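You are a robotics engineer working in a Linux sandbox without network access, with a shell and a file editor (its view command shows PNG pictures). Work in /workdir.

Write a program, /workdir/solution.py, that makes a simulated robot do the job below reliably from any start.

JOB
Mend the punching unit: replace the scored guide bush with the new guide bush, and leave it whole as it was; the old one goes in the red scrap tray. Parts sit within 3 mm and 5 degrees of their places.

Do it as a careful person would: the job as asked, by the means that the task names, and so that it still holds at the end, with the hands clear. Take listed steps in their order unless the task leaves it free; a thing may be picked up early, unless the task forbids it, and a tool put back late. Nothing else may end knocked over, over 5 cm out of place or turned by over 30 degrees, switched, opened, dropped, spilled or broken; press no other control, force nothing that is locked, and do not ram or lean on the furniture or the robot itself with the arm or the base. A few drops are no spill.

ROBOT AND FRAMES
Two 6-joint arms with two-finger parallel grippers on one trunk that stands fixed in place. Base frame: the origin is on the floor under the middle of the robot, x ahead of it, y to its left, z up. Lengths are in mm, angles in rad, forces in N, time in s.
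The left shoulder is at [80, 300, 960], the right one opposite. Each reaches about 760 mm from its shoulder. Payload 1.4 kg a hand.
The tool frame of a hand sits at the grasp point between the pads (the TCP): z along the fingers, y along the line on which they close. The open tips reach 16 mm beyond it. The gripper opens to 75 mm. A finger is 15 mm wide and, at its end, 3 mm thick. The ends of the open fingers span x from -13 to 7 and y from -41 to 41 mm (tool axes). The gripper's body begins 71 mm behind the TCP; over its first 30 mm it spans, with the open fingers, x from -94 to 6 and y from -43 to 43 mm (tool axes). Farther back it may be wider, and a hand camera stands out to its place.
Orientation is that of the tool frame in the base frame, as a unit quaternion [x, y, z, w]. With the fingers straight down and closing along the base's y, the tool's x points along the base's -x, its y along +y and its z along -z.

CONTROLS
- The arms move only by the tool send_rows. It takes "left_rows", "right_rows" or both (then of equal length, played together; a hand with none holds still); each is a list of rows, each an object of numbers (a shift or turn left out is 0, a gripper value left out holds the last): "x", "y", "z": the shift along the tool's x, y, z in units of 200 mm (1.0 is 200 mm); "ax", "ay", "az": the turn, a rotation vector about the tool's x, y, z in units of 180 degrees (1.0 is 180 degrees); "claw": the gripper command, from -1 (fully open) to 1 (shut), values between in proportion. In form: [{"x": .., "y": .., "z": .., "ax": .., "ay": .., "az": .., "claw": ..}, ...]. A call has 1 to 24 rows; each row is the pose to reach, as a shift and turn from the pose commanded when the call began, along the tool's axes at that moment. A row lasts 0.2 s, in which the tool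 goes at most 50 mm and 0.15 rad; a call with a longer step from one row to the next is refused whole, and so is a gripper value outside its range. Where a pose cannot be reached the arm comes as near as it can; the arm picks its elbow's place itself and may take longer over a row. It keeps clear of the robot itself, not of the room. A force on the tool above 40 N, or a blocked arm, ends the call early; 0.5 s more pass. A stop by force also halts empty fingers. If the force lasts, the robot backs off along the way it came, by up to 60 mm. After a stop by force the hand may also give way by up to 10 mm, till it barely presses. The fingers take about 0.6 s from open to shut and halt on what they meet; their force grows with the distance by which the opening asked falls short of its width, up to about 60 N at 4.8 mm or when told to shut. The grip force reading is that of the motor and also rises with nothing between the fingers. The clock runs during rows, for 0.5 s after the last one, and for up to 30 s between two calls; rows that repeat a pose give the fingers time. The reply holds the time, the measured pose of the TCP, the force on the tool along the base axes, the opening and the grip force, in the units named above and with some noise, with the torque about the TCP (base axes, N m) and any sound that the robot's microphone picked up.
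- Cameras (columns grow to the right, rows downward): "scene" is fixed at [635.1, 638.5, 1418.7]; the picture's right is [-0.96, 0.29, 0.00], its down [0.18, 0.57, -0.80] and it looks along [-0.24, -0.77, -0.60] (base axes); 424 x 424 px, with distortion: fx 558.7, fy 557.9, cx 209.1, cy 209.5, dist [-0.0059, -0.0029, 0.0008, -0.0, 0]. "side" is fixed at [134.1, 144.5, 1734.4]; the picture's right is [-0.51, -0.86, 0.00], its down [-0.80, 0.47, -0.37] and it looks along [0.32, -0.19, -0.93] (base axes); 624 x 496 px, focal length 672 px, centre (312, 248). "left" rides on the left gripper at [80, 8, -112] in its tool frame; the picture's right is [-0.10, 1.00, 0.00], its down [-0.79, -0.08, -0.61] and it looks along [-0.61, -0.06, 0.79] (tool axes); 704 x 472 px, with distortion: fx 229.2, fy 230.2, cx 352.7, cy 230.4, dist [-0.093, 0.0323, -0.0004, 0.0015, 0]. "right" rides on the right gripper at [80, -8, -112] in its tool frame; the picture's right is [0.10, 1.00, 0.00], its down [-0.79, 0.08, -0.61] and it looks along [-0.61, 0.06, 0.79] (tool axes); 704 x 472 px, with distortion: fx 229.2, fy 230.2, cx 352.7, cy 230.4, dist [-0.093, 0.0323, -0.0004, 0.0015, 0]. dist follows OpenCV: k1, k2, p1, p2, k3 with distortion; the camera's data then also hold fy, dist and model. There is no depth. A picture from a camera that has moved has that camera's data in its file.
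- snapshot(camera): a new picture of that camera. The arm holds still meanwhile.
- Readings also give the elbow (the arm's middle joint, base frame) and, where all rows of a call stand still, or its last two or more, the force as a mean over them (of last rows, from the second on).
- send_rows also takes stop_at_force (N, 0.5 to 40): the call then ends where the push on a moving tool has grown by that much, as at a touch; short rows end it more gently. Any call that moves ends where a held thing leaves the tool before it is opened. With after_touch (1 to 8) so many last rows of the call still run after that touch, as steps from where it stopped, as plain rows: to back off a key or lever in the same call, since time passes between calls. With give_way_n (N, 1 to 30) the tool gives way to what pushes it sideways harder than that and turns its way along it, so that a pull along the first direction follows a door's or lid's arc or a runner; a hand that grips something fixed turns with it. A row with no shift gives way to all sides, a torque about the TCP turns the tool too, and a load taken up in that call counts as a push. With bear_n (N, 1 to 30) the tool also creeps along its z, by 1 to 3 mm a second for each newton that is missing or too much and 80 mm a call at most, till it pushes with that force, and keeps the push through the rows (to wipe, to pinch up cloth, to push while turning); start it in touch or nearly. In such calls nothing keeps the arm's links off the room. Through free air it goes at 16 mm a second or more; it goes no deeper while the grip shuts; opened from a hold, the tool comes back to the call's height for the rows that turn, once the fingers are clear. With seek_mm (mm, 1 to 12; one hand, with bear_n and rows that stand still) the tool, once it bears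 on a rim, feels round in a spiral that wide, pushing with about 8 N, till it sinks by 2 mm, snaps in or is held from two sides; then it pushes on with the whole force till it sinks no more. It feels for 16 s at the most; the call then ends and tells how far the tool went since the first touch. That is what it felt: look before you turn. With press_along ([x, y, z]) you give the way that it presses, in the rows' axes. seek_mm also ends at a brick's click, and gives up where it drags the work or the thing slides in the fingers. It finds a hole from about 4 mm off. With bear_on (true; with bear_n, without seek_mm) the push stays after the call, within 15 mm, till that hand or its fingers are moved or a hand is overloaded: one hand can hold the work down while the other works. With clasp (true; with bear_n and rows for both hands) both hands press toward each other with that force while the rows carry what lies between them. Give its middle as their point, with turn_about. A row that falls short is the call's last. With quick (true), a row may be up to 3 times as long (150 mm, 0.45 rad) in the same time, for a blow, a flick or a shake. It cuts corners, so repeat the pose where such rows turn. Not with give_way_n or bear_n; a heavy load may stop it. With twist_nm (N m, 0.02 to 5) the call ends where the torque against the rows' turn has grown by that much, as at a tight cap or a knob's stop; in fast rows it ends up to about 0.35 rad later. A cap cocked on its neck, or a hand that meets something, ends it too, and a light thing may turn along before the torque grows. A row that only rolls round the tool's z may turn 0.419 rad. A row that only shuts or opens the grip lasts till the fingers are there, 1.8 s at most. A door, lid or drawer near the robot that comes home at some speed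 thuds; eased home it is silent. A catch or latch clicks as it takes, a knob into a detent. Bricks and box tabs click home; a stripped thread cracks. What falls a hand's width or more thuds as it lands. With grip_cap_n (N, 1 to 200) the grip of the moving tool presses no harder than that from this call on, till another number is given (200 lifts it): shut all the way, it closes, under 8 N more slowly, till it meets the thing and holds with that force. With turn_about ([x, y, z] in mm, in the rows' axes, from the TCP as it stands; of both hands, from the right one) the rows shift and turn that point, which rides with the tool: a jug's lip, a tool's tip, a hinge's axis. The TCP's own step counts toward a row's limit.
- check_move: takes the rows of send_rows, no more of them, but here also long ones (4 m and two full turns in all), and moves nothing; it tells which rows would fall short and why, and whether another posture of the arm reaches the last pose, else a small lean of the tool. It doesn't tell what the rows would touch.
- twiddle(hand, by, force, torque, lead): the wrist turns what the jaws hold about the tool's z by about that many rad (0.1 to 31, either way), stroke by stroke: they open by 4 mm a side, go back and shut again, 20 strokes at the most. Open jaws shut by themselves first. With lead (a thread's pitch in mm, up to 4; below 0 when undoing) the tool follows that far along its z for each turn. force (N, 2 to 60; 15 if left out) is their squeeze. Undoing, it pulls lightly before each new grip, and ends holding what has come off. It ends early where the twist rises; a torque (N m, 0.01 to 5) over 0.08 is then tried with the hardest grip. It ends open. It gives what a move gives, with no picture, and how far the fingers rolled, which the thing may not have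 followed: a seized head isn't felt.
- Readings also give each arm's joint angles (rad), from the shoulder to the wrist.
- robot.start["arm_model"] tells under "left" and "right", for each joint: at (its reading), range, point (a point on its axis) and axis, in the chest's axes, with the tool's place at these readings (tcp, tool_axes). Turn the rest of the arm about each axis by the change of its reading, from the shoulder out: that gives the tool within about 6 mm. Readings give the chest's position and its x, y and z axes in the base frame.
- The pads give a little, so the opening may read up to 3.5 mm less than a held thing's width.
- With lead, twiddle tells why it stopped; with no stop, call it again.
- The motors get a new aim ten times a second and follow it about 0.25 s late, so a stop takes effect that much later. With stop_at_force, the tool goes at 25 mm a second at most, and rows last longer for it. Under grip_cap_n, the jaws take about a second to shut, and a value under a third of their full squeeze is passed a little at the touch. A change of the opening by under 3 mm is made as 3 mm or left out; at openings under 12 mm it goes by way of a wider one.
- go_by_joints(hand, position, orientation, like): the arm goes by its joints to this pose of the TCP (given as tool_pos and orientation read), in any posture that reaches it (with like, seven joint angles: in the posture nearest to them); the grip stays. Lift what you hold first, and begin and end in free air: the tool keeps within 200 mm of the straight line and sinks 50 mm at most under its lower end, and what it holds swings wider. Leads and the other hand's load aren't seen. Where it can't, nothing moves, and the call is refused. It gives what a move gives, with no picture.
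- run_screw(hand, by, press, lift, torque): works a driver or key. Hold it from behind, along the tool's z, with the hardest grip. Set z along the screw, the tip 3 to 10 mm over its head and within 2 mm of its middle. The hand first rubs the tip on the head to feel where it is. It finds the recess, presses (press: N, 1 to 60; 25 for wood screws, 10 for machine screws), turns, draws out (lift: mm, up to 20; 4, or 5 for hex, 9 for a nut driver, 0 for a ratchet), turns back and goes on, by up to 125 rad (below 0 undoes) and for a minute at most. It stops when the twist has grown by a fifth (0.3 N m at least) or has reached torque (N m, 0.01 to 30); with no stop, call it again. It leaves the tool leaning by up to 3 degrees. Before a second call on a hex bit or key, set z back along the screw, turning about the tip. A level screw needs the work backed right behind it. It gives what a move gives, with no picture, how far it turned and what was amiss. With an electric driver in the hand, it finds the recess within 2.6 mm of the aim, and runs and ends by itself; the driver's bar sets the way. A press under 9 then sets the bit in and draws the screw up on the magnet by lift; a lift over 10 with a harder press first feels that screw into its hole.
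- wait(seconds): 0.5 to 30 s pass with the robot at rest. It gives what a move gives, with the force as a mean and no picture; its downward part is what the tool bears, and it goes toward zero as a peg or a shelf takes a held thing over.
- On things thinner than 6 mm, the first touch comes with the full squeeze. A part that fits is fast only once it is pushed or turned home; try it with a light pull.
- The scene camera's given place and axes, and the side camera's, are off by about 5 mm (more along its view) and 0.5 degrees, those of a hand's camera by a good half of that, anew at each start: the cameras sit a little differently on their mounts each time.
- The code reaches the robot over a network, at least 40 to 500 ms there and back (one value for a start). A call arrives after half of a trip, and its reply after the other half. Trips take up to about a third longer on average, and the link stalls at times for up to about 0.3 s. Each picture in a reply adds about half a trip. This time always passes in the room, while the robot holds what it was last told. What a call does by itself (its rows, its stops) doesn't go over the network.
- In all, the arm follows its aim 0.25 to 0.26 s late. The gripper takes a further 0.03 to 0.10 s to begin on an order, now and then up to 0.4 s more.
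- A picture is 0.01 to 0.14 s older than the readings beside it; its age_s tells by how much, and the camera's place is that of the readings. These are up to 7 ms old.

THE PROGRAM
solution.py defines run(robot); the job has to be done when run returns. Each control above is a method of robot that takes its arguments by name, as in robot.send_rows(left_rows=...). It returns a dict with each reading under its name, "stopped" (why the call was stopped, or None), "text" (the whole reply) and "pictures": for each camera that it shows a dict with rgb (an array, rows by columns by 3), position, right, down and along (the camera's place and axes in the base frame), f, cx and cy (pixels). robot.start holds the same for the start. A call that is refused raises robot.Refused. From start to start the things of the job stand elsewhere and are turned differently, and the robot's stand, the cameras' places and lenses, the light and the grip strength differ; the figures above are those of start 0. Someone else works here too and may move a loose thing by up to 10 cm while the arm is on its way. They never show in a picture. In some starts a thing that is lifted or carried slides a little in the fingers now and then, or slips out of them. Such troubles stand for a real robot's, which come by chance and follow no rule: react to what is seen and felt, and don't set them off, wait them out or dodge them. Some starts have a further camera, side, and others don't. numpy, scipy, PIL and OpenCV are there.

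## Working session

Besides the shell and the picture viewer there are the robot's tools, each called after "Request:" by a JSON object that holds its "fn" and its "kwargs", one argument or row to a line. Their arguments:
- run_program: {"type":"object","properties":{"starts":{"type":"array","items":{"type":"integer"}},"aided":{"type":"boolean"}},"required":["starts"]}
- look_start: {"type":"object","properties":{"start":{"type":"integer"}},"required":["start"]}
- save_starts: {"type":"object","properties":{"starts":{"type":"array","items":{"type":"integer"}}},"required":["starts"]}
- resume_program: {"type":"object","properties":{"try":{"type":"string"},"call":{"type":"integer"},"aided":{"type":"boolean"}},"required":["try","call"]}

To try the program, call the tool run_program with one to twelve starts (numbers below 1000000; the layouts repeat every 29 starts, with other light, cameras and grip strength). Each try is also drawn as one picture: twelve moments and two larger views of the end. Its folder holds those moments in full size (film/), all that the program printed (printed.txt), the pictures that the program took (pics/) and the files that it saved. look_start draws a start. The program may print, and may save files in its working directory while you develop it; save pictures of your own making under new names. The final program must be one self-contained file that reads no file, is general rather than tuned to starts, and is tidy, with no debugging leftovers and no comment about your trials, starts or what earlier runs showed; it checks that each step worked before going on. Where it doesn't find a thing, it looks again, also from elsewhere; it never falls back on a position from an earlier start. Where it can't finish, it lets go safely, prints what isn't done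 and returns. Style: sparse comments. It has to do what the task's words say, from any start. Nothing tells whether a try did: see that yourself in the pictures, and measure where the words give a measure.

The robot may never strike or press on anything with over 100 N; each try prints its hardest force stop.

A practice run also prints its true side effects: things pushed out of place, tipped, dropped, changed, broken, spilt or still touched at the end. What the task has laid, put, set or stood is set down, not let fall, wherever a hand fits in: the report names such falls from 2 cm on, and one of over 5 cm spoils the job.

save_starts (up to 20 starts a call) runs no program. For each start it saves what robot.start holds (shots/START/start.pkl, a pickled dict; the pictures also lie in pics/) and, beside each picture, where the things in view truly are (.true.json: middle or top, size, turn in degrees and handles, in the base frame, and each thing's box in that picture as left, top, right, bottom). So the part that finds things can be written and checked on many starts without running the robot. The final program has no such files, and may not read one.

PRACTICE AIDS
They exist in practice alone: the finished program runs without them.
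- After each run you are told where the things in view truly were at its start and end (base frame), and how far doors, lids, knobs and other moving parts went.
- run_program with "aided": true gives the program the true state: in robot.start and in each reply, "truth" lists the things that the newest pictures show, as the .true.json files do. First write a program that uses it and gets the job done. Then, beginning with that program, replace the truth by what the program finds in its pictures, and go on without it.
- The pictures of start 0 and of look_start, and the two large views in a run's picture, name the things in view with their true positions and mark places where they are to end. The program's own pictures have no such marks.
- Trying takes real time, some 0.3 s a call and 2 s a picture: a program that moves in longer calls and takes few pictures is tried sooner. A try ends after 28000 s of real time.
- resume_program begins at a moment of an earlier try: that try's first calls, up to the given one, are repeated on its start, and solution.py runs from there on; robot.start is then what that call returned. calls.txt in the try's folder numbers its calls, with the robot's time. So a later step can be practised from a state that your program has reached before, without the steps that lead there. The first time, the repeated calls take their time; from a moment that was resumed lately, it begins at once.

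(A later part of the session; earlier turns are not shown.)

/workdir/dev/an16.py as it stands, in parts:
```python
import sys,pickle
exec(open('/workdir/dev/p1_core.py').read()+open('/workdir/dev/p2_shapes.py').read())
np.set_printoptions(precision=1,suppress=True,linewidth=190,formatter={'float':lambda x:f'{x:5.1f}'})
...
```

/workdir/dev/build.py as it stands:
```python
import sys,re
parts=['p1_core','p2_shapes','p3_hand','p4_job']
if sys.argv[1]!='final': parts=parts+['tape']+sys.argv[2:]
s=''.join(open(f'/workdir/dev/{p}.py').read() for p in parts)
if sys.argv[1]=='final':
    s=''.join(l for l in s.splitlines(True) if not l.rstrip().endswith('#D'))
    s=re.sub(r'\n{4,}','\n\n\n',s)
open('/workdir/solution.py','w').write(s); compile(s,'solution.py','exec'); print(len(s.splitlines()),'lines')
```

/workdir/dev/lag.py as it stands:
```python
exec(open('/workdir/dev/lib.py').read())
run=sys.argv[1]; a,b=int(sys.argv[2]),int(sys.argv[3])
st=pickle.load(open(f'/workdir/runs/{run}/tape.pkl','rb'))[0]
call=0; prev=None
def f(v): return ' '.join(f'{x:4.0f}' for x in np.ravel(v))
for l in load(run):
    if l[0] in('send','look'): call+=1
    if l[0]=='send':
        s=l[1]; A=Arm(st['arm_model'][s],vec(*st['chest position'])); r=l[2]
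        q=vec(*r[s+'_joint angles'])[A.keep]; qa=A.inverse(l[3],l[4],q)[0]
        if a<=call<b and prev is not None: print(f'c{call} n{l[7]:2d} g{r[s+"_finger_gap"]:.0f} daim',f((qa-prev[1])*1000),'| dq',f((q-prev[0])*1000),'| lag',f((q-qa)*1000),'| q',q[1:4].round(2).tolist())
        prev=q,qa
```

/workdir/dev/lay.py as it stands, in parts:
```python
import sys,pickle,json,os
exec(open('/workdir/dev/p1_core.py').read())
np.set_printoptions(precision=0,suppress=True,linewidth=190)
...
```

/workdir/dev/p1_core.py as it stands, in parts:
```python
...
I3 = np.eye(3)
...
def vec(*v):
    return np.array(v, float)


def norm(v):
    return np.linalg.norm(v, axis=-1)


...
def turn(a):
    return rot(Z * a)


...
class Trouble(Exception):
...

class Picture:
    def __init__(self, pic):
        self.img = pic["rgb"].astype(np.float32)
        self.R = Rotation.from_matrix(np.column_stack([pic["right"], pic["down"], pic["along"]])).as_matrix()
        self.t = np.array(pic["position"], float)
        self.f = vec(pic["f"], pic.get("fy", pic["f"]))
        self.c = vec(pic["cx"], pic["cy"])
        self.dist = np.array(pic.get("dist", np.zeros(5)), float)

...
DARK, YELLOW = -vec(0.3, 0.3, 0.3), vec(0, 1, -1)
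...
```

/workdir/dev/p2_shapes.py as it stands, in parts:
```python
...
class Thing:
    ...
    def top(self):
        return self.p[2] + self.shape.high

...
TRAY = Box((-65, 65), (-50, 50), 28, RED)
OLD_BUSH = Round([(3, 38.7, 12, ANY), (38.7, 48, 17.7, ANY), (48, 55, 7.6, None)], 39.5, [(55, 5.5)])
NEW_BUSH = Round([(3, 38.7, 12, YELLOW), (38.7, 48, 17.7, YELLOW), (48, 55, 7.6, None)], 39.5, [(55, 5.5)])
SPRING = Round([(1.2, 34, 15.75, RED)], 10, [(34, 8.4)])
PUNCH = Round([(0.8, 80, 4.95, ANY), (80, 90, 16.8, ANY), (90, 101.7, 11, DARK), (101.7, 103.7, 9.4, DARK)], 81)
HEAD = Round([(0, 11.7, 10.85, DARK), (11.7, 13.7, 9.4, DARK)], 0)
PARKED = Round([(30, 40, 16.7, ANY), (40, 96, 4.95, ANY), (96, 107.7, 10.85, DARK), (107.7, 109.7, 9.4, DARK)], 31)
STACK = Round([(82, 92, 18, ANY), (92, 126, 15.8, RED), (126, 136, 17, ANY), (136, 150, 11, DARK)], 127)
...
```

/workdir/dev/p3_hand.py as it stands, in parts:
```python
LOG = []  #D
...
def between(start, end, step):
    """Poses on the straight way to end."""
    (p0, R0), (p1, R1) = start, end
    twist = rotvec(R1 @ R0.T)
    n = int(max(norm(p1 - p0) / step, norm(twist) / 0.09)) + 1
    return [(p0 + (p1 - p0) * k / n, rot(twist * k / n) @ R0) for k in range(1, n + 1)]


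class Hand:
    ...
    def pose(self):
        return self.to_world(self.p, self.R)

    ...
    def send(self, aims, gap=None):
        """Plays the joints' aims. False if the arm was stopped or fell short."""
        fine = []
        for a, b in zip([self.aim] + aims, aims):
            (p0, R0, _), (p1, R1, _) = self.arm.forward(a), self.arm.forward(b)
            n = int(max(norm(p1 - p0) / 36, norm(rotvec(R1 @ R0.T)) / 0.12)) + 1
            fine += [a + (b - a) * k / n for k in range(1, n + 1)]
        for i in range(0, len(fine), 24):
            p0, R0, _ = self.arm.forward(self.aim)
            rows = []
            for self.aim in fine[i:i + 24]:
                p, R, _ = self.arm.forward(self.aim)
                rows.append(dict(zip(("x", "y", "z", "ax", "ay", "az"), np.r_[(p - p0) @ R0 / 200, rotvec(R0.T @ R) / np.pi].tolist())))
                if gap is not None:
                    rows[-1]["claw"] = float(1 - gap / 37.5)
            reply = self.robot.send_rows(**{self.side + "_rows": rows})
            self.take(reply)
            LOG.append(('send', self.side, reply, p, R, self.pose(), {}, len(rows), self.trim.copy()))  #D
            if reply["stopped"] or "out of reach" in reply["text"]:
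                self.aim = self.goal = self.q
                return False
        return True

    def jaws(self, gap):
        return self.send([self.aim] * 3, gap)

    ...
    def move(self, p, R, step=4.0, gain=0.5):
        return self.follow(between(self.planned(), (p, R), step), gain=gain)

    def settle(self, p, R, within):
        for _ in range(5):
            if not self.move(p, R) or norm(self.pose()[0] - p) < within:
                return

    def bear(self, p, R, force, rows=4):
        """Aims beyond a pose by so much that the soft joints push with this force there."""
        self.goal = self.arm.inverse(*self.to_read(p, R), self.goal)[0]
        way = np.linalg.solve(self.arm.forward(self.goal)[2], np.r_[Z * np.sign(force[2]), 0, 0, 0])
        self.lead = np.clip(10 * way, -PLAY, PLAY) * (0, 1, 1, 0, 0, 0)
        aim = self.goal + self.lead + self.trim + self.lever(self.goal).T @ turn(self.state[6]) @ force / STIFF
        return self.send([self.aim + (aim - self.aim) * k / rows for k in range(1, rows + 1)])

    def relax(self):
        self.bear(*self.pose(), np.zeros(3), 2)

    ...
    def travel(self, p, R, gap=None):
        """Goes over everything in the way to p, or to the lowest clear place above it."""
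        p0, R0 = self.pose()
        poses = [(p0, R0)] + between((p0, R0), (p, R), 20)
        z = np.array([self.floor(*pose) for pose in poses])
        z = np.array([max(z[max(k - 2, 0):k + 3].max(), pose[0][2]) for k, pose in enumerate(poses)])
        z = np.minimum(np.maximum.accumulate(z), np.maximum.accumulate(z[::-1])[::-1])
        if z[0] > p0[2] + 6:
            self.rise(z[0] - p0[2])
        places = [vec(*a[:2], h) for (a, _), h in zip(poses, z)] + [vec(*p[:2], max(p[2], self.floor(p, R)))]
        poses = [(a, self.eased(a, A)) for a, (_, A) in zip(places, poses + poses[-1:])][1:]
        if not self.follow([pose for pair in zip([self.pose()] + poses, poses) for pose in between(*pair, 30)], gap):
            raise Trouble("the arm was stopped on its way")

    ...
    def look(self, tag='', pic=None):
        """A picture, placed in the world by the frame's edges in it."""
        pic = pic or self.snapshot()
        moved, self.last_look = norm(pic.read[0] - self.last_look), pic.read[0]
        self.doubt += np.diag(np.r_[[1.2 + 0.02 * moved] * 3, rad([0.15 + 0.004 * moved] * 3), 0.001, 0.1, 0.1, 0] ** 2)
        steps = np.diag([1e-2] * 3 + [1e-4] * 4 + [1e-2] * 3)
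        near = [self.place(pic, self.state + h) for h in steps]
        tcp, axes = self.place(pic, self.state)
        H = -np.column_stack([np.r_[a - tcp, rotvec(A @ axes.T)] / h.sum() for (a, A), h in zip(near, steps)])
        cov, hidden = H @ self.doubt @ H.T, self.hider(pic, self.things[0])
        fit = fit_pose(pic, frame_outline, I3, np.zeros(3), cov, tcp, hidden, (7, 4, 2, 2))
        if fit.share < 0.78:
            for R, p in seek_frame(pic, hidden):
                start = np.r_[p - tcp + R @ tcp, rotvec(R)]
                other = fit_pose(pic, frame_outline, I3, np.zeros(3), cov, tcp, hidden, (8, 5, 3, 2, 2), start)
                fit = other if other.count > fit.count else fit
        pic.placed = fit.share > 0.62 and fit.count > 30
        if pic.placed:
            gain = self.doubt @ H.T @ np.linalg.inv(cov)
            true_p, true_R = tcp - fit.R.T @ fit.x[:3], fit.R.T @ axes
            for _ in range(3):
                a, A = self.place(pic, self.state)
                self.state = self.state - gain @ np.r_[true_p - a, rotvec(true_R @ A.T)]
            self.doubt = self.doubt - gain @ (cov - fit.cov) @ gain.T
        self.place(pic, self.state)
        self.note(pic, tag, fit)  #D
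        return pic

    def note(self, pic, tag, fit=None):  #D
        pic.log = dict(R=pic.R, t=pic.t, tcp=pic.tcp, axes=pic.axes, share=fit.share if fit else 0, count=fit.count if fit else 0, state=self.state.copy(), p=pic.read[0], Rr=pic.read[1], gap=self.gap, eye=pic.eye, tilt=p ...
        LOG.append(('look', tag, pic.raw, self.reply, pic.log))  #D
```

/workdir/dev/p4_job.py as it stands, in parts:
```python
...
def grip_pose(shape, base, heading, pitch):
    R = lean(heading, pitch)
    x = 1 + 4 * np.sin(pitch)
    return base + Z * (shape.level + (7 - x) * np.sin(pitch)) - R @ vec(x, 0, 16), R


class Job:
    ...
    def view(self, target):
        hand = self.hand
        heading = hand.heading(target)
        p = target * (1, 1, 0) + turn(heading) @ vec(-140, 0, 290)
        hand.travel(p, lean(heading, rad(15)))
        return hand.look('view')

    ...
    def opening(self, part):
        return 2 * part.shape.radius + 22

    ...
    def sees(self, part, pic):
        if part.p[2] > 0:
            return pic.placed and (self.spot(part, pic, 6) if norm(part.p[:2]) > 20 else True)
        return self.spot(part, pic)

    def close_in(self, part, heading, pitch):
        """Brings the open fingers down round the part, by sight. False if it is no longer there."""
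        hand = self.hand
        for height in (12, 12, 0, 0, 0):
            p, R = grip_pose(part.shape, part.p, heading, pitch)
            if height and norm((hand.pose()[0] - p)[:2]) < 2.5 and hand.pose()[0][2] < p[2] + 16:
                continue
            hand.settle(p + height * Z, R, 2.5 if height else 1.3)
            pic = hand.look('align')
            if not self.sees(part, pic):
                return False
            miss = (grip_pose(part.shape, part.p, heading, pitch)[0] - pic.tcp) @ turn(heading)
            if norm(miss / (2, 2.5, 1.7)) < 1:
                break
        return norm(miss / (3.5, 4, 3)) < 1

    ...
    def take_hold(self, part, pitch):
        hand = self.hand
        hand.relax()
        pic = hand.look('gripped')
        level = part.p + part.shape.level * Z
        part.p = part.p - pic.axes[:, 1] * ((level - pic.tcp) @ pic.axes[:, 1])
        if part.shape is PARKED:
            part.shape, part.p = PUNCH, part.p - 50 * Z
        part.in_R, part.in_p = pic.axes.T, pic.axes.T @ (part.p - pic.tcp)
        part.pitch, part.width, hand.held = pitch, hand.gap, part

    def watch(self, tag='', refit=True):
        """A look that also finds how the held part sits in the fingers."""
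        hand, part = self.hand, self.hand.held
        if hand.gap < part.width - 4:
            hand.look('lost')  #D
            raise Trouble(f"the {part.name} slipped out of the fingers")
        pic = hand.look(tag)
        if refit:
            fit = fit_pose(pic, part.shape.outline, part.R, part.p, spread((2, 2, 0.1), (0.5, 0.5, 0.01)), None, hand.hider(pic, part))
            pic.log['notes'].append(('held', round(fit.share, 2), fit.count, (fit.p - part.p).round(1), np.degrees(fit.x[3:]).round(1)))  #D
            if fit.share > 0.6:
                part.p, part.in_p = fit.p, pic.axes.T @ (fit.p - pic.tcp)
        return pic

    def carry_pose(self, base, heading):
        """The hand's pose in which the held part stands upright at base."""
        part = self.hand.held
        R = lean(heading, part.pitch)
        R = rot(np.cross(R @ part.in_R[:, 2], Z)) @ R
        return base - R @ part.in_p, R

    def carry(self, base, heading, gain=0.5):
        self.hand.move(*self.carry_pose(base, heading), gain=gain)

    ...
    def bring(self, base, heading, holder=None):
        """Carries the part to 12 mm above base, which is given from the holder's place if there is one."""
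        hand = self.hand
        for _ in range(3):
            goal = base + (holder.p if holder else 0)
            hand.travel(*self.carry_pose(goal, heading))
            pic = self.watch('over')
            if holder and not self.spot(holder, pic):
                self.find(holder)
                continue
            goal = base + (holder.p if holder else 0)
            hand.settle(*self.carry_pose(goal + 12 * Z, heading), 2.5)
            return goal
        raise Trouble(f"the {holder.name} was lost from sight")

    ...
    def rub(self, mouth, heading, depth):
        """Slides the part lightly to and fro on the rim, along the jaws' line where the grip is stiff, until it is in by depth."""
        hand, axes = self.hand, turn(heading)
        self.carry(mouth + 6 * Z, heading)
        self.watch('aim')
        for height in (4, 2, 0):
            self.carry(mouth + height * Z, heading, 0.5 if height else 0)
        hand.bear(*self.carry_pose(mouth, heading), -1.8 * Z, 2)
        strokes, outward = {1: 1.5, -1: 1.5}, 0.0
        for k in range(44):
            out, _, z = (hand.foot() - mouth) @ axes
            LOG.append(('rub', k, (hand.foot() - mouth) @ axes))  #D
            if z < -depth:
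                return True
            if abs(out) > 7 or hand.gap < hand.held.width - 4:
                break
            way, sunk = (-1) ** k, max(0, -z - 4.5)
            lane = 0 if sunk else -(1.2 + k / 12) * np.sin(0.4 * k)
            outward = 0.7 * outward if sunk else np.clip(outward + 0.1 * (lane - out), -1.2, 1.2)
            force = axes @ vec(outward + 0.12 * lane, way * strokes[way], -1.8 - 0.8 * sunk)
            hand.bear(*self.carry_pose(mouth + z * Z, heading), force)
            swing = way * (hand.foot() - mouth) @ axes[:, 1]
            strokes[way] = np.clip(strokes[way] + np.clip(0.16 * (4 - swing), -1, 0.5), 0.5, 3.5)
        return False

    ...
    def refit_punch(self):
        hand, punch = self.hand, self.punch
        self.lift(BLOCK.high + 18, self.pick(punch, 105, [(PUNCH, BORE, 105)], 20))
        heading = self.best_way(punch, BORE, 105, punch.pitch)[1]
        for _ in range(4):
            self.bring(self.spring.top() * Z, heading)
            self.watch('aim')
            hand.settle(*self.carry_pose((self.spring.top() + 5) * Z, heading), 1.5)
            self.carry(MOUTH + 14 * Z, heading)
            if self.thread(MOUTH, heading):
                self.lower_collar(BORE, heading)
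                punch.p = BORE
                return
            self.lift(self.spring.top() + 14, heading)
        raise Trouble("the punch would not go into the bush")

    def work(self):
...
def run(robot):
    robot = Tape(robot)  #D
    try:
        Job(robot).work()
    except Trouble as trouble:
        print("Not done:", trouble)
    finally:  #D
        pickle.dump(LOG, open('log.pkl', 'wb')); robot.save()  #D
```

View /workdir/runs/022_start0/film.png

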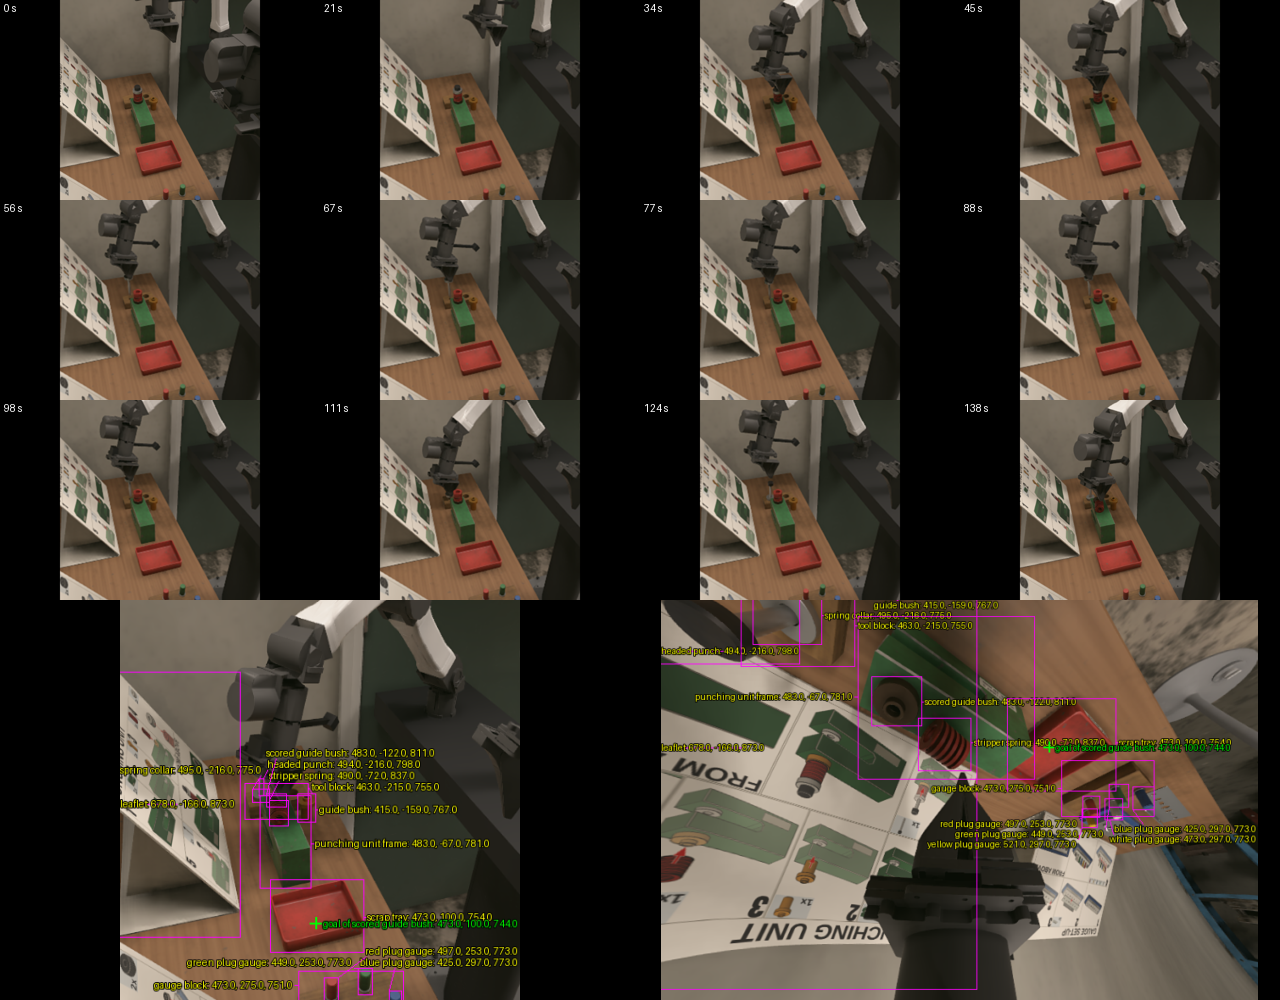

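```bash
cd /workdir
python3 dev/lag.py 022_start0 26 48;  python3 dev/lag.py 022_start0 90 118
```

```text
c26 n 3 g32 daim   -0   -0    0   -0   -0    0 | dq    0    0   -9    7   -2   -1 | lag    2   -6    7   -9    3    5 | q [0.63, 1.35, 0.84]
c27 n 2 g32 daim    2  -10  -24   24    2    4 | dq    0    0  -23   28    0   -2 | lag    1    4    8   -4    1   -1 | q [0.63, 1.33, 0.87]
c29 n 8 g32 daim   -1  -23 -114  131    6   -2 | dq   -2   -7  -83  101    0    0 | lag   -0   19   40  -34   -4    1 | q [0.62, 1.24, 0.97]
c30 n 6 g32 daim    1    0  -90   88    0    0 | dq    2    0 -110  112    0    0 | lag    1   19   19  -10   -4    1 | q [0.62, 1.13, 1.09]
c31 n 6 g32 daim    0   38 -101   87   -0   -0 | dq    0   10  -98   87    0    0 | lag    1   -9   22  -10   -4    1 | q [0.64, 1.03, 1.17]
c32 n 6 g32 daim    0   25 -133  104    0    0 | dq    0   28 -143  113    0    0 | lag    0   -5   12   -1   -4    1 | q [0.66, 0.89, 1.29]
c34 n11 g32 daim -200  -92  520 -443    7  -12 | dq -195  -71  497 -424    9   -7 | lag    5   16  -11   17   -3    6 | q [0.59, 1.39, 0.86]
c36 n 2 g32 daim   -7  -17   31  -29  -15   -5 | dq   -4   -9   42  -35   -5   -5 | lag    8   24   -0   12    7    5 | q [0.58, 1.43, 0.83]
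c37 n 1 g32 daim   -2   -1   -4    3   -0   -0 | dq   -3    0   -2    0    0    0 | lag    6   25    2    9    7    5 | q [0.58, 1.43, 0.83]
c38 n 1 g32 daim   -0   -2   -3    2    0   -0 | dq    0    0    0    0    0    0 | lag    6   27    5    7    7    5 | q [0.58, 1.43, 0.83]
c39 n 1 g32 daim   -0   -1   -4    4   -0   -0 | dq   -2    0    0    0    0    0 | lag    5   28    9    3    7    5 | q [0.58, 1.43, 0.83]
c40 n 1 g32 daim    1   -1   -4    4   -0   -0 | dq    0    0   -5    4    0    0 | lag    4   29    8    4    7    5 | q [0.58, 1.42, 0.83]
c41 n 1 g32 daim    1   12   10  -13   -0    0 | dq    0    0    0   -5    0   -4 | lag    3   16   -2   12    7    1 | q [0.58, 1.42, 0.83]
c42 n 1 g32 daim    0    6    9  -10   -0   -0 | dq    0    0    4   -7    0    2 | lag    2   10   -6   14    7    3 | q [0.58, 1.43, 0.82]
c44 n 1 g32 daim    5    7   14  -12   -1    6 | dq    3    2   12  -11    1    0 | lag    0    4   -8   16    9   -2 | q [0.58, 1.44, 0.81]
c45 n 1 g32 daim    0    4   10  -11   -0    0 | dq    0    0   12  -12   -3    0 | lag    0    1   -6   14    6   -2 | q [0.58, 1.45, 0.8]
c46 n 1 g32 daim   -0    2    8  -10    0    0 | dq    0    1    2   -4    2    0 | lag    0   -0  -12   20    8   -2 | q [0.59, 1.45, 0.79]
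c47 n 1 g32 daim    0    2    5   -7    0    0 | dq    0    0    5   -5    0    0 | lag    0   -2  -12   22    8   -2 | q [0.59, 1.46, 0.79]
c90 n 3 g32 daim   -0   17    4  -20    8    4 | dq   -2   14    3  -14    5    0 | lag    1   -6   -2   14   -1    3 | q [0.61, 1.49, 0.73]
c92 n 5 g32 daim    0   18   47  -64    5    0 | dq    2   14   47  -68    2    0 | lag    3  -10   -2   11   -4    3 | q [0.62, 1.54, 0.66]
c93 n 5 g32 daim    1   28   38  -65    0    0 | dq    0   29   32  -61    0    0 | lag    2   -9   -8   14   -4    3 | q [0.65, 1.57, 0.6]
c94 n 5 g32 daim    0   32   31  -62   -0   -0 | dq    0   28   38  -68    0    0 | lag    2  -13   -2    8   -4    3 | q [0.68, 1.61, 0.53]
c96 n 2 g32 daim    7   11    6  -13   -3    3 | dq    5   14    7  -10    0    1 | lag   -1  -10   -0   11   -1    1 | q [0.69, 1.62, 0.52]
c97 n 3 g32 daim   -2   12    7   17   -3    1 | dq    0    4    9  -11   -2   -1 | lag    2  -18    2  -17    0   -1 | q [0.7, 1.63, 0.51]
c98 n 3 g32 daim    0    6    4  -11    0   -0 | dq   -1    8    0   -7    0    0 | lag    1  -16   -3  -13    0   -1 | q [0.7, 1.63, 0.51]
c99 n 3 g32 daim   -0    6    4  -10   -0   -0 | dq    0    6    0   -7    0    0 | lag    1  -17   -7  -10    0   -1 | q [0.71, 1.63, 0.5]
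c100 n 3 g32 daim   -0    5    3   -7   -0   -0 | dq    0    0    3   -3    0    0 | lag    1  -21   -7   -6    0   -1 | q [0.71, 1.63, 0.5]
c102 n 2 g32 daim    0  -31   -7  -14    1   -1 | dq    0   -2   -2    0    2    1 | lag    0    8   -1    8    1    1 | q [0.71, 1.63, 0.5]
c103 n 3 g55 daim   -0   -0    0   -0   -0    0 | dq    0    0    2   -2   -2   -1 | lag    0    8    1    6   -1   -0 | q [0.71, 1.63, 0.49]
c104 n14 g55 daim   -1 -161 -229  370    1   -2 | dq    0 -147 -220  354    2    0 | lag    1   22   10  -10    1    2 | q [0.56, 1.41, 0.85]
c105 n 7 g52 daim  213   83  -89   35   -9   -0 | dq  204   54 -101   44   -7    0 | lag   -7   -7   -2   -1    3    2 | q [0.61, 1.31, 0.89]
c107 n 8 g52 daim    3   22  107 -129   -2   -6 | dq    7   16   99 -115    1   -2 | lag   -3  -13  -10   13    6    6 | q [0.63, 1.41, 0.78]
c109 n 4 g52 daim   -0   14   30  -43   -0   -0 | dq    0   16   30  -44    0    0 | lag   -2  -11  -10   12    6    6 | q [0.65, 1.44, 0.73]
c111 n 3 g30 daim   -0    0   -0    0    0   -0 | dq    0    0    5   -7    0   -2 | lag   -2  -11   -5    5    6    4 | q [0.65, 1.44, 0.73]
c112 n 2 g30 daim   -1  -20    3   -5    8    6 | dq    0   -4    2    0    0    2 | lag   -1    5   -6   10   -1    1 | q [0.64, 1.44, 0.73]
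c114 n 6 g30 daim   -2  -35  -62   80    1    9 | dq    0  -10  -50   72    2    3 | lag    1   30    5    3   -1   -5 | q [0.63, 1.4, 0.8]
c116 n 1 g30 daim    0   -2  -22   30    4    1 | dq    0   -9  -13   19    2    2 | lag    0   23   15   -9   -3   -4 | q [0.62, 1.38, 0.82]
c117 n 7 g0 daim  197  272 -347   95  -11  -18 | dq  122  115 -206   73    0    2 | lag  -74 -134  156  -31    7   15 | q [0.74, 1.18, 0.89]
```

```bash
cd /workdir && python3 - <<'EOF'
s=open('/workdir/dev/p1_core.py').read()
s=s.replace('''class Picture:''','''class Dropped(Trouble):
    pass


class Picture:''')
open('/workdir/dev/p1_core.py','w').write(s)
s=open('/workdir/dev/p2_shapes.py').read()
s=s.replace("None)], 39.5, [(55, 5.5)])","None)], 40, [(55, 5.5)])").replace("(101.7, 103.7, 9.4, DARK)], 81)","(101.7, 103.7, 9.4, DARK)], 81.5)").replace("9.4, DARK)], 31)","9.4, DARK)], 32)")
open('/workdir/dev/p2_shapes.py','w').write(s)
s=open('/workdir/dev/p3_hand.py').read()
a=s.index("    def settle(self"); b=s.index("    def bear(self")
s=s[:a]+'''    def descend(self, p, R):
        """Comes down in short steps until the hand is truly at p's height."""
        for height in (6, 4, 2, 0.5, -1, -2.5, -4):
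            if self.pose()[0][2] > p[2] + 1:
                self.move(p + height * Z, R)

'''+s[b:]
s=s.replace('''            if reply["stopped"] or "out of reach" in reply["text"]:
                self.aim = self.goal = self.q
                return False
''','''            stopped = reply["stopped"] or "out of reach" in reply["text"]
            if stopped:
                self.aim = self.goal = self.q
            if self.held and self.gap < self.held.width - 5:
                raise Dropped(f"the {self.held.name} slipped out of the fingers")
            if stopped:
                return False
''')
s=s.replace("for pose in between(*pair, 30)], gap):","for pose in between(*pair, 12 if self.held else 30)], gap):")
open('/workdir/dev/p3_hand.py','w').write(s)
s=open('/workdir/dev/p4_job.py').read()
a=s.index("        for height in (12, 12, 0, 0, 0):"); b=s.index("        return norm(miss / (3.5")
s=s[:a]+'''        for _ in range(3):
            p, R = grip_pose(part.shape, part.p, heading, pitch)
            hand.move(p + 14 * Z, R)
            if not self.sees(part, hand.look('align')):
                return False
            p, R = grip_pose(part.shape, part.p, heading, pitch)
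            hand.move(p + 9 * Z, R)
            hand.descend(p, R)
            pic = hand.look('around')
            if not self.sees(part, pic):
                return False
            miss = (grip_pose(part.shape, part.p, heading, pitch)[0] - pic.tcp) @ turn(heading)
            if norm(miss / (2.4, 3, 2.2)) < 1:
                break
'''+s[b:]
s=s.replace("        hand.relax()\n        pic = hand.look('gripped')","        pic = hand.look('gripped')")
s=s.replace('''        if hand.gap < part.width - 4:
            hand.look('lost')  #D
            raise Trouble(f"the {part.name} slipped out of the fingers")
''','')
s=s.replace("hand.settle(*self.carry_pose(goal + 12 * Z, heading), 2.5)","self.carry(goal + 16 * Z, heading)\n            self.carry(goal + 12 * Z, heading)")
s=s.replace("            hand.settle(*self.carry_pose((self.spring.top() + 5) * Z, heading), 1.5)\n","            hand.descend(*self.carry_pose((self.spring.top() + 2) * Z, heading))\n")
s=s.replace("if abs(out) > 7 or hand.gap < hand.held.width - 4:","if abs(out) > 7:")
s=s.replace('''        hand.relax()
        hand.jaws(self.opening(part))
        hand.held, part.R, part.p = None, I3, base
''','''        hand.relax()
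        hand.held, part.R, part.p = None, I3, base
        hand.jaws(self.opening(part))
''')
s=s.replace('''        Job(robot).work()
''','''        job = Job(robot)
        job.work()
    except Dropped as trouble:  #D
        print("Not done:", trouble); hand = job.hand; hand.held.p = None; hand.held = None; LOG.append(('drop', str(trouble)))  #D
        hand.look('lost'); hand.jaws(75); hand.look('lost'); job.view(vec(0, -60, 0)); job.view(vec(0, 100, 0))  #D
''')
open('/workdir/dev/p4_job.py','w').write(s)
EOF
python3 dev/build.py dev
```

```text
1167 lines
```

Request:
{"fn": "run_program", "kwargs": {
  "starts": [0,1,2,3],
  "aided": true
}}

```text
start 0: the program ran to its end; ended at 262 s after 198 calls; force stops 0; side effects: none; picture: runs/023_start0/film.png
truly, at the start (base frame, mm): guide bush middle [415.0, -159.0, 767.0], turned -17.0 degrees; stripper spring middle [483.0, -122.0, 849.0], turned -90.0 degrees; spring collar middle [483.0, -122.0, 871.0], turned -90.0 degrees; headed punch middle [483.0, -122.0, 838.0], turned -90.0 degrees; scored guide bush middle [483.0, -122.0, 811.0], turned -90.0 degrees; red scrap tray top [473.0, 100.0, 744.0], turned -90.0 degrees; blue plug gauge middle [425.0, 297.0, 773.0], turned -90.0 degrees; green plug gauge middle [449.0, 253.0, 773.0], turned -90.0 degrees; white plug gauge middle [473.0, 297.0, 773.0], turned -90.0 degrees; tool block middle [463.0, -215.0, 755.0], turned -90.0 degrees; red plug gauge middle [497.0, 253.0, 773.0], turned -90.0 degrees; gauge block middle [473.0, 275.0, 751.0], turned -90.0 degrees; yellow plug gauge middle [521.0, 297.0, 773.0], turned -90.0 degrees; punching unit frame middle [483.0, -66.0, 781.0], turned -90.0 degrees; stamped bracket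 middle [417.0, 470.0, 751.0], turned -90.0 degrees; scrap tray middle [473.0, 100.0, 754.0], turned -90.0 degrees
truly, at the end (base frame, mm): guide bush middle [483.0, -122.0, 811.0], turned -22.0 degrees; stripper spring middle [472.0, -64.0, 839.0], turned -73.0 degrees; spring collar middle [495.0, -215.0, 775.0], turned -100.0 degrees; headed punch middle [494.0, -217.0, 798.0], turned -102.0 degrees; scored guide bush middle [461.0, 106.0, 760.0], turned -43.0 degrees; red scrap tray top [473.0, 100.0, 744.0], turned -90.0 degrees; punching unit frame middle [483.0, -67.0, 781.0], turned -90.0 degrees; blue plug gauge middle [425.0, 297.0, 773.0], turned -90.0 degrees; tool block middle [463.0, -215.0, 755.0], turned -90.0 degrees; green plug gauge middle [449.0, 253.0, 773.0], turned -90.0 degrees; white plug gauge middle [473.0, 297.0, 773.0], turned -90.0 degrees; red plug gauge middle [497.0, 253.0, 773.0], turned -90.0 degrees; gauge block middle [473.0, 275.0, 751.0], turned -90.0 degrees; yellow plug gauge middle [521.0, 297.0, 773.0], turned -90.0 degrees; scrap tray middle [473.0, 100.0, 754.0], turned -90.0 degrees; leaflet middle [678.0, -166.0, 873.0], turned -92.0 degrees
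Not done: the spring slipped out of the fingers

start 1: the program ran to its end; ended at 430 s after 296 calls; force stops 0; side effects: none; picture: runs/023_start1/film.png
truly, at the start (base frame, mm): guide bush middle [489.0, -293.0, 767.0], turned -157.0 degrees; stripper spring middle [483.0, -122.0, 849.0], turned -90.0 degrees; spring collar middle [483.0, -122.0, 871.0], turned -90.0 degrees; headed punch middle [483.0, -122.0, 838.0], turned -90.0 degrees; scored guide bush middle [483.0, -122.0, 811.0], turned -90.0 degrees; red scrap tray top [473.0, 100.0, 744.0], turned -90.0 degrees; tool block middle [463.0, -215.0, 755.0], turned -90.0 degrees; punching unit frame middle [483.0, -66.0, 781.0], turned -90.0 degrees; scrap tray middle [473.0, 100.0, 754.0], turned -90.0 degrees; green plug gauge middle [449.0, 253.0, 773.0], turned -90.0 degrees; blue plug gauge middle [425.0, 297.0, 773.0], turned -90.0 degrees; red plug gauge middle [497.0, 253.0, 773.0], turned -90.0 degrees; white plug gauge middle [473.0, 297.0, 773.0], turned -90.0 degrees; gauge block middle [473.0, 275.0, 751.0], turned -90.0 degrees; yellow plug gauge middle [521.0, 297.0, 773.0], turned -90.0 degrees; leaflet middle [680.0, -69.0, 873.0], turned -86.0 degrees
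truly, at the end (base frame, mm): guide bush middle [483.0, -122.0, 811.0], turned -142.0 degrees; stripper spring middle [483.0, -123.0, 849.0], turned -90.0 degrees; spring collar middle [482.0, -123.0, 871.0], turned -87.0 degrees; headed punch middle [482.0, -123.0, 838.0], turned -87.0 degrees; scored guide bush middle [443.0, 83.0, 771.0], turned -67.0 degrees; red scrap tray top [473.0, 100.0, 744.0], turned -90.0 degrees; tool block middle [463.0, -215.0, 755.0], turned -90.0 degrees; punching unit frame middle [483.0, -67.0, 781.0], turned -90.0 degrees; blue plug gauge middle [425.0, 297.0, 773.0], turned -90.0 degrees; green plug gauge middle [449.0, 253.0, 773.0], turned -90.0 degrees; white plug gauge middle [473.0, 297.0, 773.0], turned -90.0 degrees; red plug gauge middle [497.0, 253.0, 773.0], turned -90.0 degrees; gauge block middle [473.0, 275.0, 751.0], turned -90.0 degrees; yellow plug gauge middle [521.0, 297.0, 773.0], turned -90.0 degrees; stamped bracket middle [417.0, 470.0, 751.0], turned -90.0 degrees; leaflet middle [680.0, -69.0, 873.0], turned -86.0 degrees

start 2: the program ran to its end; ended at 376 s after 292 calls; force stops 0; side effects: none; picture: runs/023_start2/film.png
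truly, at the start (base frame, mm): guide bush middle [429.0, -355.0, 767.0], turned -9.0 degrees; stripper spring middle [483.0, -172.0, 849.0], turned -90.0 degrees; spring collar middle [483.0, -172.0, 871.0], turned -90.0 degrees; headed punch middle [483.0, -172.0, 838.0], turned -90.0 degrees; scored guide bush middle [483.0, -172.0, 811.0], turned -90.0 degrees; red scrap tray top [473.0, 50.0, 744.0], turned -90.0 degrees; blue plug gauge middle [425.0, 247.0, 773.0], turned -90.0 degrees; green plug gauge middle [449.0, 203.0, 773.0], turned -90.0 degrees; white plug gauge middle [473.0, 247.0, 773.0], turned -90.0 degrees; tool block middle [463.0, -265.0, 755.0], turned -90.0 degrees; punching unit frame middle [483.0, -116.0, 781.0], turned -90.0 degrees; red plug gauge middle [497.0, 203.0, 773.0], turned -90.0 degrees; stamped bracket middle [417.0, 420.0, 751.0], turned -90.0 degrees; gauge block middle [473.0, 225.0, 751.0], turned -90.0 degrees; yellow plug gauge middle [521.0, 247.0, 773.0], turned -90.0 degrees; leaflet middle [657.0, -200.0, 873.0], turned -90.0 degrees
truly, at the end (base frame, mm): guide bush middle [483.0, -171.0, 811.0], turned 13.0 degrees; stripper spring middle [483.0, -172.0, 849.0], turned -89.0 degrees; spring collar middle [482.0, -172.0, 871.0], turned -89.0 degrees; headed punch middle [483.0, -172.0, 838.0], turned -89.0 degrees; scored guide bush middle [447.0, 40.0, 771.0], turned -65.0 degrees; red scrap tray top [473.0, 50.0, 744.0], turned -90.0 degrees; punching unit frame middle [483.0, -116.0, 781.0], turned -90.0 degrees; tool block middle [462.0, -264.0, 755.0], turned -90.0 degrees; blue plug gauge middle [425.0, 247.0, 773.0], turned -90.0 degrees; green plug gauge middle [449.0, 203.0, 773.0], turned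 -90.0 degrees; white plug gauge middle [473.0, 247.0, 773.0], turned -90.0 degrees; stamped bracket middle [417.0, 420.0, 751.0], turned -90.0 degrees; red plug gauge middle [497.0, 203.0, 773.0], turned -90.0 degrees; gauge block middle [473.0, 225.0, 751.0], turned -90.0 degrees; yellow plug gauge middle [521.0, 247.0, 773.0], turned -90.0 degrees; leaflet middle [657.0, -200.0, 873.0], turned -90.0 degrees

start 3: the program ran to its end; ended at 300 s after 177 calls; force stops 0; side effects: none; picture: runs/023_start3/film.png
truly, at the start (base frame, mm): guide bush middle [549.0, -209.0, 767.0], turned 80.0 degrees; stripper spring middle [483.0, -122.0, 849.0], turned -90.0 degrees; spring collar middle [483.0, -122.0, 871.0], turned -90.0 degrees; headed punch middle [483.0, -122.0, 838.0], turned -90.0 degrees; scored guide bush middle [483.0, -122.0, 811.0], turned -90.0 degrees; red scrap tray top [473.0, 100.0, 744.0], turned -90.0 degrees; tool block middle [463.0, -215.0, 755.0], turned -90.0 degrees; punching unit frame middle [483.0, -66.0, 781.0], turned -90.0 degrees; scrap tray middle [473.0, 100.0, 754.0], turned -90.0 degrees; green plug gauge middle [449.0, 253.0, 773.0], turned -90.0 degrees; blue plug gauge middle [425.0, 297.0, 773.0], turned -90.0 degrees; red plug gauge middle [497.0, 253.0, 773.0], turned -90.0 degrees; white plug gauge middle [473.0, 297.0, 773.0], turned -90.0 degrees; gauge block middle [473.0, 275.0, 751.0], turned -90.0 degrees; yellow plug gauge middle [521.0, 297.0, 773.0], turned -90.0 degrees
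truly, at the end (base frame, mm): guide bush middle [549.0, -209.0, 767.0], turned 80.0 degrees; stripper spring middle [481.0, -19.0, 839.0], turned -77.0 degrees; spring collar middle [495.0, -216.0, 775.0], turned -100.0 degrees; headed punch middle [493.0, -216.0, 798.0], turned -101.0 degrees; scored guide bush middle [452.0, 92.0, 771.0], turned -62.0 degrees; red scrap tray top [473.0, 100.0, 744.0], turned -90.0 degrees; punching unit frame middle [483.0, -67.0, 781.0], turned -90.0 degrees; blue plug gauge middle [425.0, 297.0, 773.0], turned -90.0 degrees; green plug gauge middle [449.0, 253.0, 773.0], turned -90.0 degrees; tool block middle [462.0, -215.0, 755.0], turned -90.0 degrees; white plug gauge middle [473.0, 297.0, 773.0], turned -90.0 degrees; scrap tray middle [473.0, 100.0, 754.0], turned -90.0 degrees; red plug gauge middle [497.0, 253.0, 773.0], turned -90.0 degrees; gauge block middle [473.0, 275.0, 751.0], turned -90.0 degrees; yellow plug gauge middle [521.0, 297.0, 773.0], turned -90.0 degrees; leaflet middle [695.0, -80.0, 873.0], turned -91.0 degrees
Not done: the new bush could not be gripped
```

```bash
cd /workdir; python3 dev/show.py 023_start0 | grep -v "align\|hover" | cut -c1-330
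```

```text
0 c3 lookout 0.00/0 tcp(288.8 299.8 1051.2) g74.9 
1 c4 lookout 0.00/0 tcp(290.5 -300.2 1050.9) g74.9 
2 c6 view 0.96/231 tcp(-138.2 -61.4 288.0) g74.9 seek 0.86 0.73 125 (-66.8 -36.0 -0.0)|seek 0.78 0.86 194 (14.5 -91.9 -0.1)|seek 0.74 0.61 108 (-5.2 224.2 0.0)
   plan punch (0.8 18.0 22.0)
5 c17 around 0.98/253 tcp(-2.3 -2.0 143.8) g56.1 
6 c19 gripped 0.97/255 tcp(-3.1 -2.1 141.2) g32.3 
7 c24 lift 0.92/244 tcp(-2.6 -3.1 231.2) g32.3 part(-0.3 -1.6 135.9) tilt(0.7 -0.1) err(0.7 -1.3 -1.1) T1 held 0.9 215 (0.8 0.5 -0.0) (0.2 -0.3 -0.0)
8 c27 over 0.98/250 tcp(10.1 -91.4 143.2) g32.3 part(14.2 -90.9 48.0) tilt(0.2 0.3) err(1.5 0.1 -0.0) T0 held 0.88 213 (-0.3 -0.0 -0.0) (0.1 -0.2 0.0)|seek 0.81 0.69 153 (14.1 -91.8 -0.2)
9 c32 aim 0.99/253 tcp(9.4 -92.9 131.3) g32.3 part(12.8 -92.1 36.0) tilt(0.4 0.1) err(0.5 0.6 0.0) T0 held 0.87 208 (0.4 0.3 0.0) (0.2 -0.4 -0.0)|seek 0.81 0.64 142 (14.3 -91.8 -0.2)
10 c38 dip 0.99/253 tcp(11.2 -92.8 119.4) g32.3 part(15.5 -91.4 24.1) tilt(0.1 -0.1) err(1.7 1.0 -0.9) T0 head 0.75 -1.0
11 c40 dip 0.99/254 tcp(10.9 -92.8 111.1) g32.3 part(15.4 -91.5 15.8) tilt(0.1 -0.0) err(1.5 1.0 -0.2) T0 head 0.73 -1.0
12 c44 lower 0.99/240 tcp(11.0 -92.8 54.5) g32.3 part(16.1 -91.6 -40.7) tilt(-0.3 0.0) err(1.6 1.0 0.3) T0 
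13 c49 down 1.00/227 tcp(9.1 -93.4 45.8) g32.3 part(13.5 -92.4 -49.5) tilt(0.1 0.2) err(1.6 0.4 -0.5) T0 
   plan spring (0.8 18.0 22.9)
16 c62 around 0.99/244 tcp(-3.4 -0.5 119.2) g52.5 
17 c64 gripped 0.99/249 tcp(-3.3 -0.6 119.2) g30.4 
18 c66 lift 0.98/255 tcp(-4.5 -1.3 134.7) g30.4 part(-1.7 -0.2 107.5) tilt(0.5 0.3) err(-0.5 -0.6 -0.5) T1 held 0.94 108 (-0.7 -0.1 0.0) (0.1 -0.7 0.0)
19 c69 over 0.99/230 tcp(-1.9 103.1 127.9) g30.4 part(0.2 104.3 100.7) tilt(0.0 0.8) err(-0.8 -1.0 0.7) T0 held 0.94 108 (-0.0 0.1 0.0) (0.3 -0.7 0.0)
20 c75 down 0.99/240 tcp(-7.2 101.3 109.7) g30.4 part(-5.7 102.7 82.5) tilt(1.2 0.6) err(-0.4 0.4 0.5) T1 
   plan scored bush (4.0 26.0 23.0)
23 c88 around 0.99/216 tcp(-5.0 -1.3 102.5) g57.1 
24 c90 gripped 0.99/219 tcp(-4.6 -1.8 101.6) g35.0 
(0.3 0.2 44.0)F6 (2.4 0.2 46.3)F6 (1.4 0.9 47.4)F7 (2.4 0.4 49.2)F7 25 c95 wring 0.99/234 tcp(-4.2 -0.7 105.8) g34.6 part(0.6 0.9 48.2) tilt(0.1 -0.8) err(-0.4 -0.0 -0.3) T1 
(0.6 1.0 48.2)F8 (2.0 0.3 50.0)F8 (0.5 2.7 51.7)F9 (2.4 0.4 53.5)F9 26 c100 wring 0.99/235 tcp(-3.8 -0.3 112.0) g34.6 part(1.1 1.0 54.4) tilt(-0.0 -0.6) err(0.1 0.2 -0.1) T1 
(1.8 -0.1 54.2)F10 (2.6 0.3 56.5)F10 (1.6 1.7 57.7)F11 (2.9 0.3 60.1)F11 27 c105 wring 0.99/238 tcp(-4.3 -0.4 120.1) g34.3 part(0.5 0.7 62.5) tilt(0.0 -0.4) err(-0.4 0.0 0.0) T2 
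(1.0 0.6 62.3)F11 (8.3 5.1 78.1)F7 (23.4 4.7 99.6)F3 28 c110 lift 0.98/249 tcp(14.8 -4.0 153.6) g34.0 part(18.2 -2.8 95.9) tilt(1.1 0.7) err(5.7 2.0 3.4) T18 held 0.37 54 (-1.3 -0.5 0.0) (-0.1 0.4 -0.0)
29 c113 over 0.91/95 tcp(-31.1 203.7 93.8) g34.0 part(-27.7 206.3 36.2) tilt(0.1 0.9) err(4.4 3.2 2.7) T18 held 0.47 69 (-1.4 -1.4 0.0) (-0.5 0.4 -0.0)|seek 0.71 0.58 125 (-8.6 222.0 -0.3)
30 c123 down 0.76/74 tcp(-33.0 209.1 66.5) g34.3 part(-29.1 212.4 9.0) tilt(-0.4 0.1) err(3.7 4.0 3.5) T20 
   plan new bush (0.0 18.0 22.0)
33 c137 around 1.00/69 tcp(-70.8 -36.4 56.3) g57.1 seek 0.79 0.89 164 (-68.5 -36.2 -0.2)
34 c139 gripped 1.00/86 tcp(-71.3 -36.6 55.9) g34.6 
35 c141 lift 1.00/108 tcp(-75.9 -38.7 75.8) g34.6 part(-74.0 -38.1 19.8) tilt(0.7 0.4) err(-0.7 -0.4 -0.7) T1 held 0.93 140 (0.4 -0.1 0.0) (-0.5 -0.6 0.0)
36 c144 over 0.96/236 tcp(-4.2 -2.4 150.4) g34.6 part(-1.7 -1.9 94.4) tilt(0.6 0.6) err(0.5 -0.2 -1.1) T1 held 0.85 126 (0.3 0.1 0.0) (-0.2 -0.6 0.0)
37 c148 aim 0.98/238 tcp(-4.2 -1.7 142.6) g34.6 part(-1.2 -1.0 86.6) tilt(0.2 0.3) err(-0.1 -0.3 -0.9) T1 held 0.89 132 (0.0 0.0 0.0) (-0.1 -0.6 0.0)
(-1.6 0.5 -2.2) (-1.3 3.4 -2.5) (-1.2 -1.4 -2.9) (-1.1 3.6 -2.5) (-1.4 -2.0 -2.5) (-1.3 3.3 -2.7) (-0.4 -4.6 -2.7) (-0.7 2.8 -3.6) (-1.3 -3.3 -7.0) (0.1 -3.5 75.0)F4 (-0.9 -1.0 74.2)F5 (-3.1 -0.5 66.6)F3 (-2.4 -1.2 64.0)F3 38 c165 wring 0.98/234 tcp(-4.3 -1.2 119.1) g34.3 part(-1.5 -0.6 63.2) tilt(0.6 0.2) err(-0.2 -1.0 -1.3) T2
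(-1.2 -0.9 63.5)F4 (-0.8 -0.2 57.6)F3 (-0.6 -0.6 54.0)F3 (0.4 -0.5 50.6)F3 39 c170 wring 0.99/224 tcp(-3.5 -0.9 100.5) g34.3 part(-0.4 -0.6 44.7) tilt(0.2 0.4) err(-0.3 -0.9 -0.8) T1 
(-0.3 -0.4 44.8)F3 40 c172 home 0.98/221 tcp(-2.6 -0.5 98.9) g34.3 part(0.7 0.1 43.0) tilt(-0.0 0.4) err(0.7 -0.2 -1.5) T0 
   plan spring (0.8 18.0 34.4)
43 c186 around 1.00/241 tcp(-7.9 100.6 109.7) g53.5 seek 0.88 0.84 111 (-5.7 102.6 82.1)
44 c188 gripped 1.00/241 tcp(-7.9 100.4 109.7) g30.0 
45 c190 lift 0.98/246 tcp(-10.6 98.3 122.8) g30.0 part(-8.5 99.8 95.1) tilt(0.9 0.5) err(-1.2 -1.6 0.1) T1 held 0.96 108 (0.3 0.5 0.1) (0.3 -0.5 -0.0)
   STOP 191 stopped in row 10 (right hand): the held thing left the tool; the commanded pose is now the measured one []
   drop the spring slipped out of the fingers
46 c192 lost 0.92/250 tcp(-3.0 31.9 146.1) g0.0 
47 c194 lost 0.92/241 tcp(-2.9 31.6 145.9) g74.9 
48 c196 view 0.90/234 tcp(-131.7 -100.5 293.8) g74.9 
49 c198 view 0.91/248 tcp(-113.5 18.9 289.2) g74.9 
```

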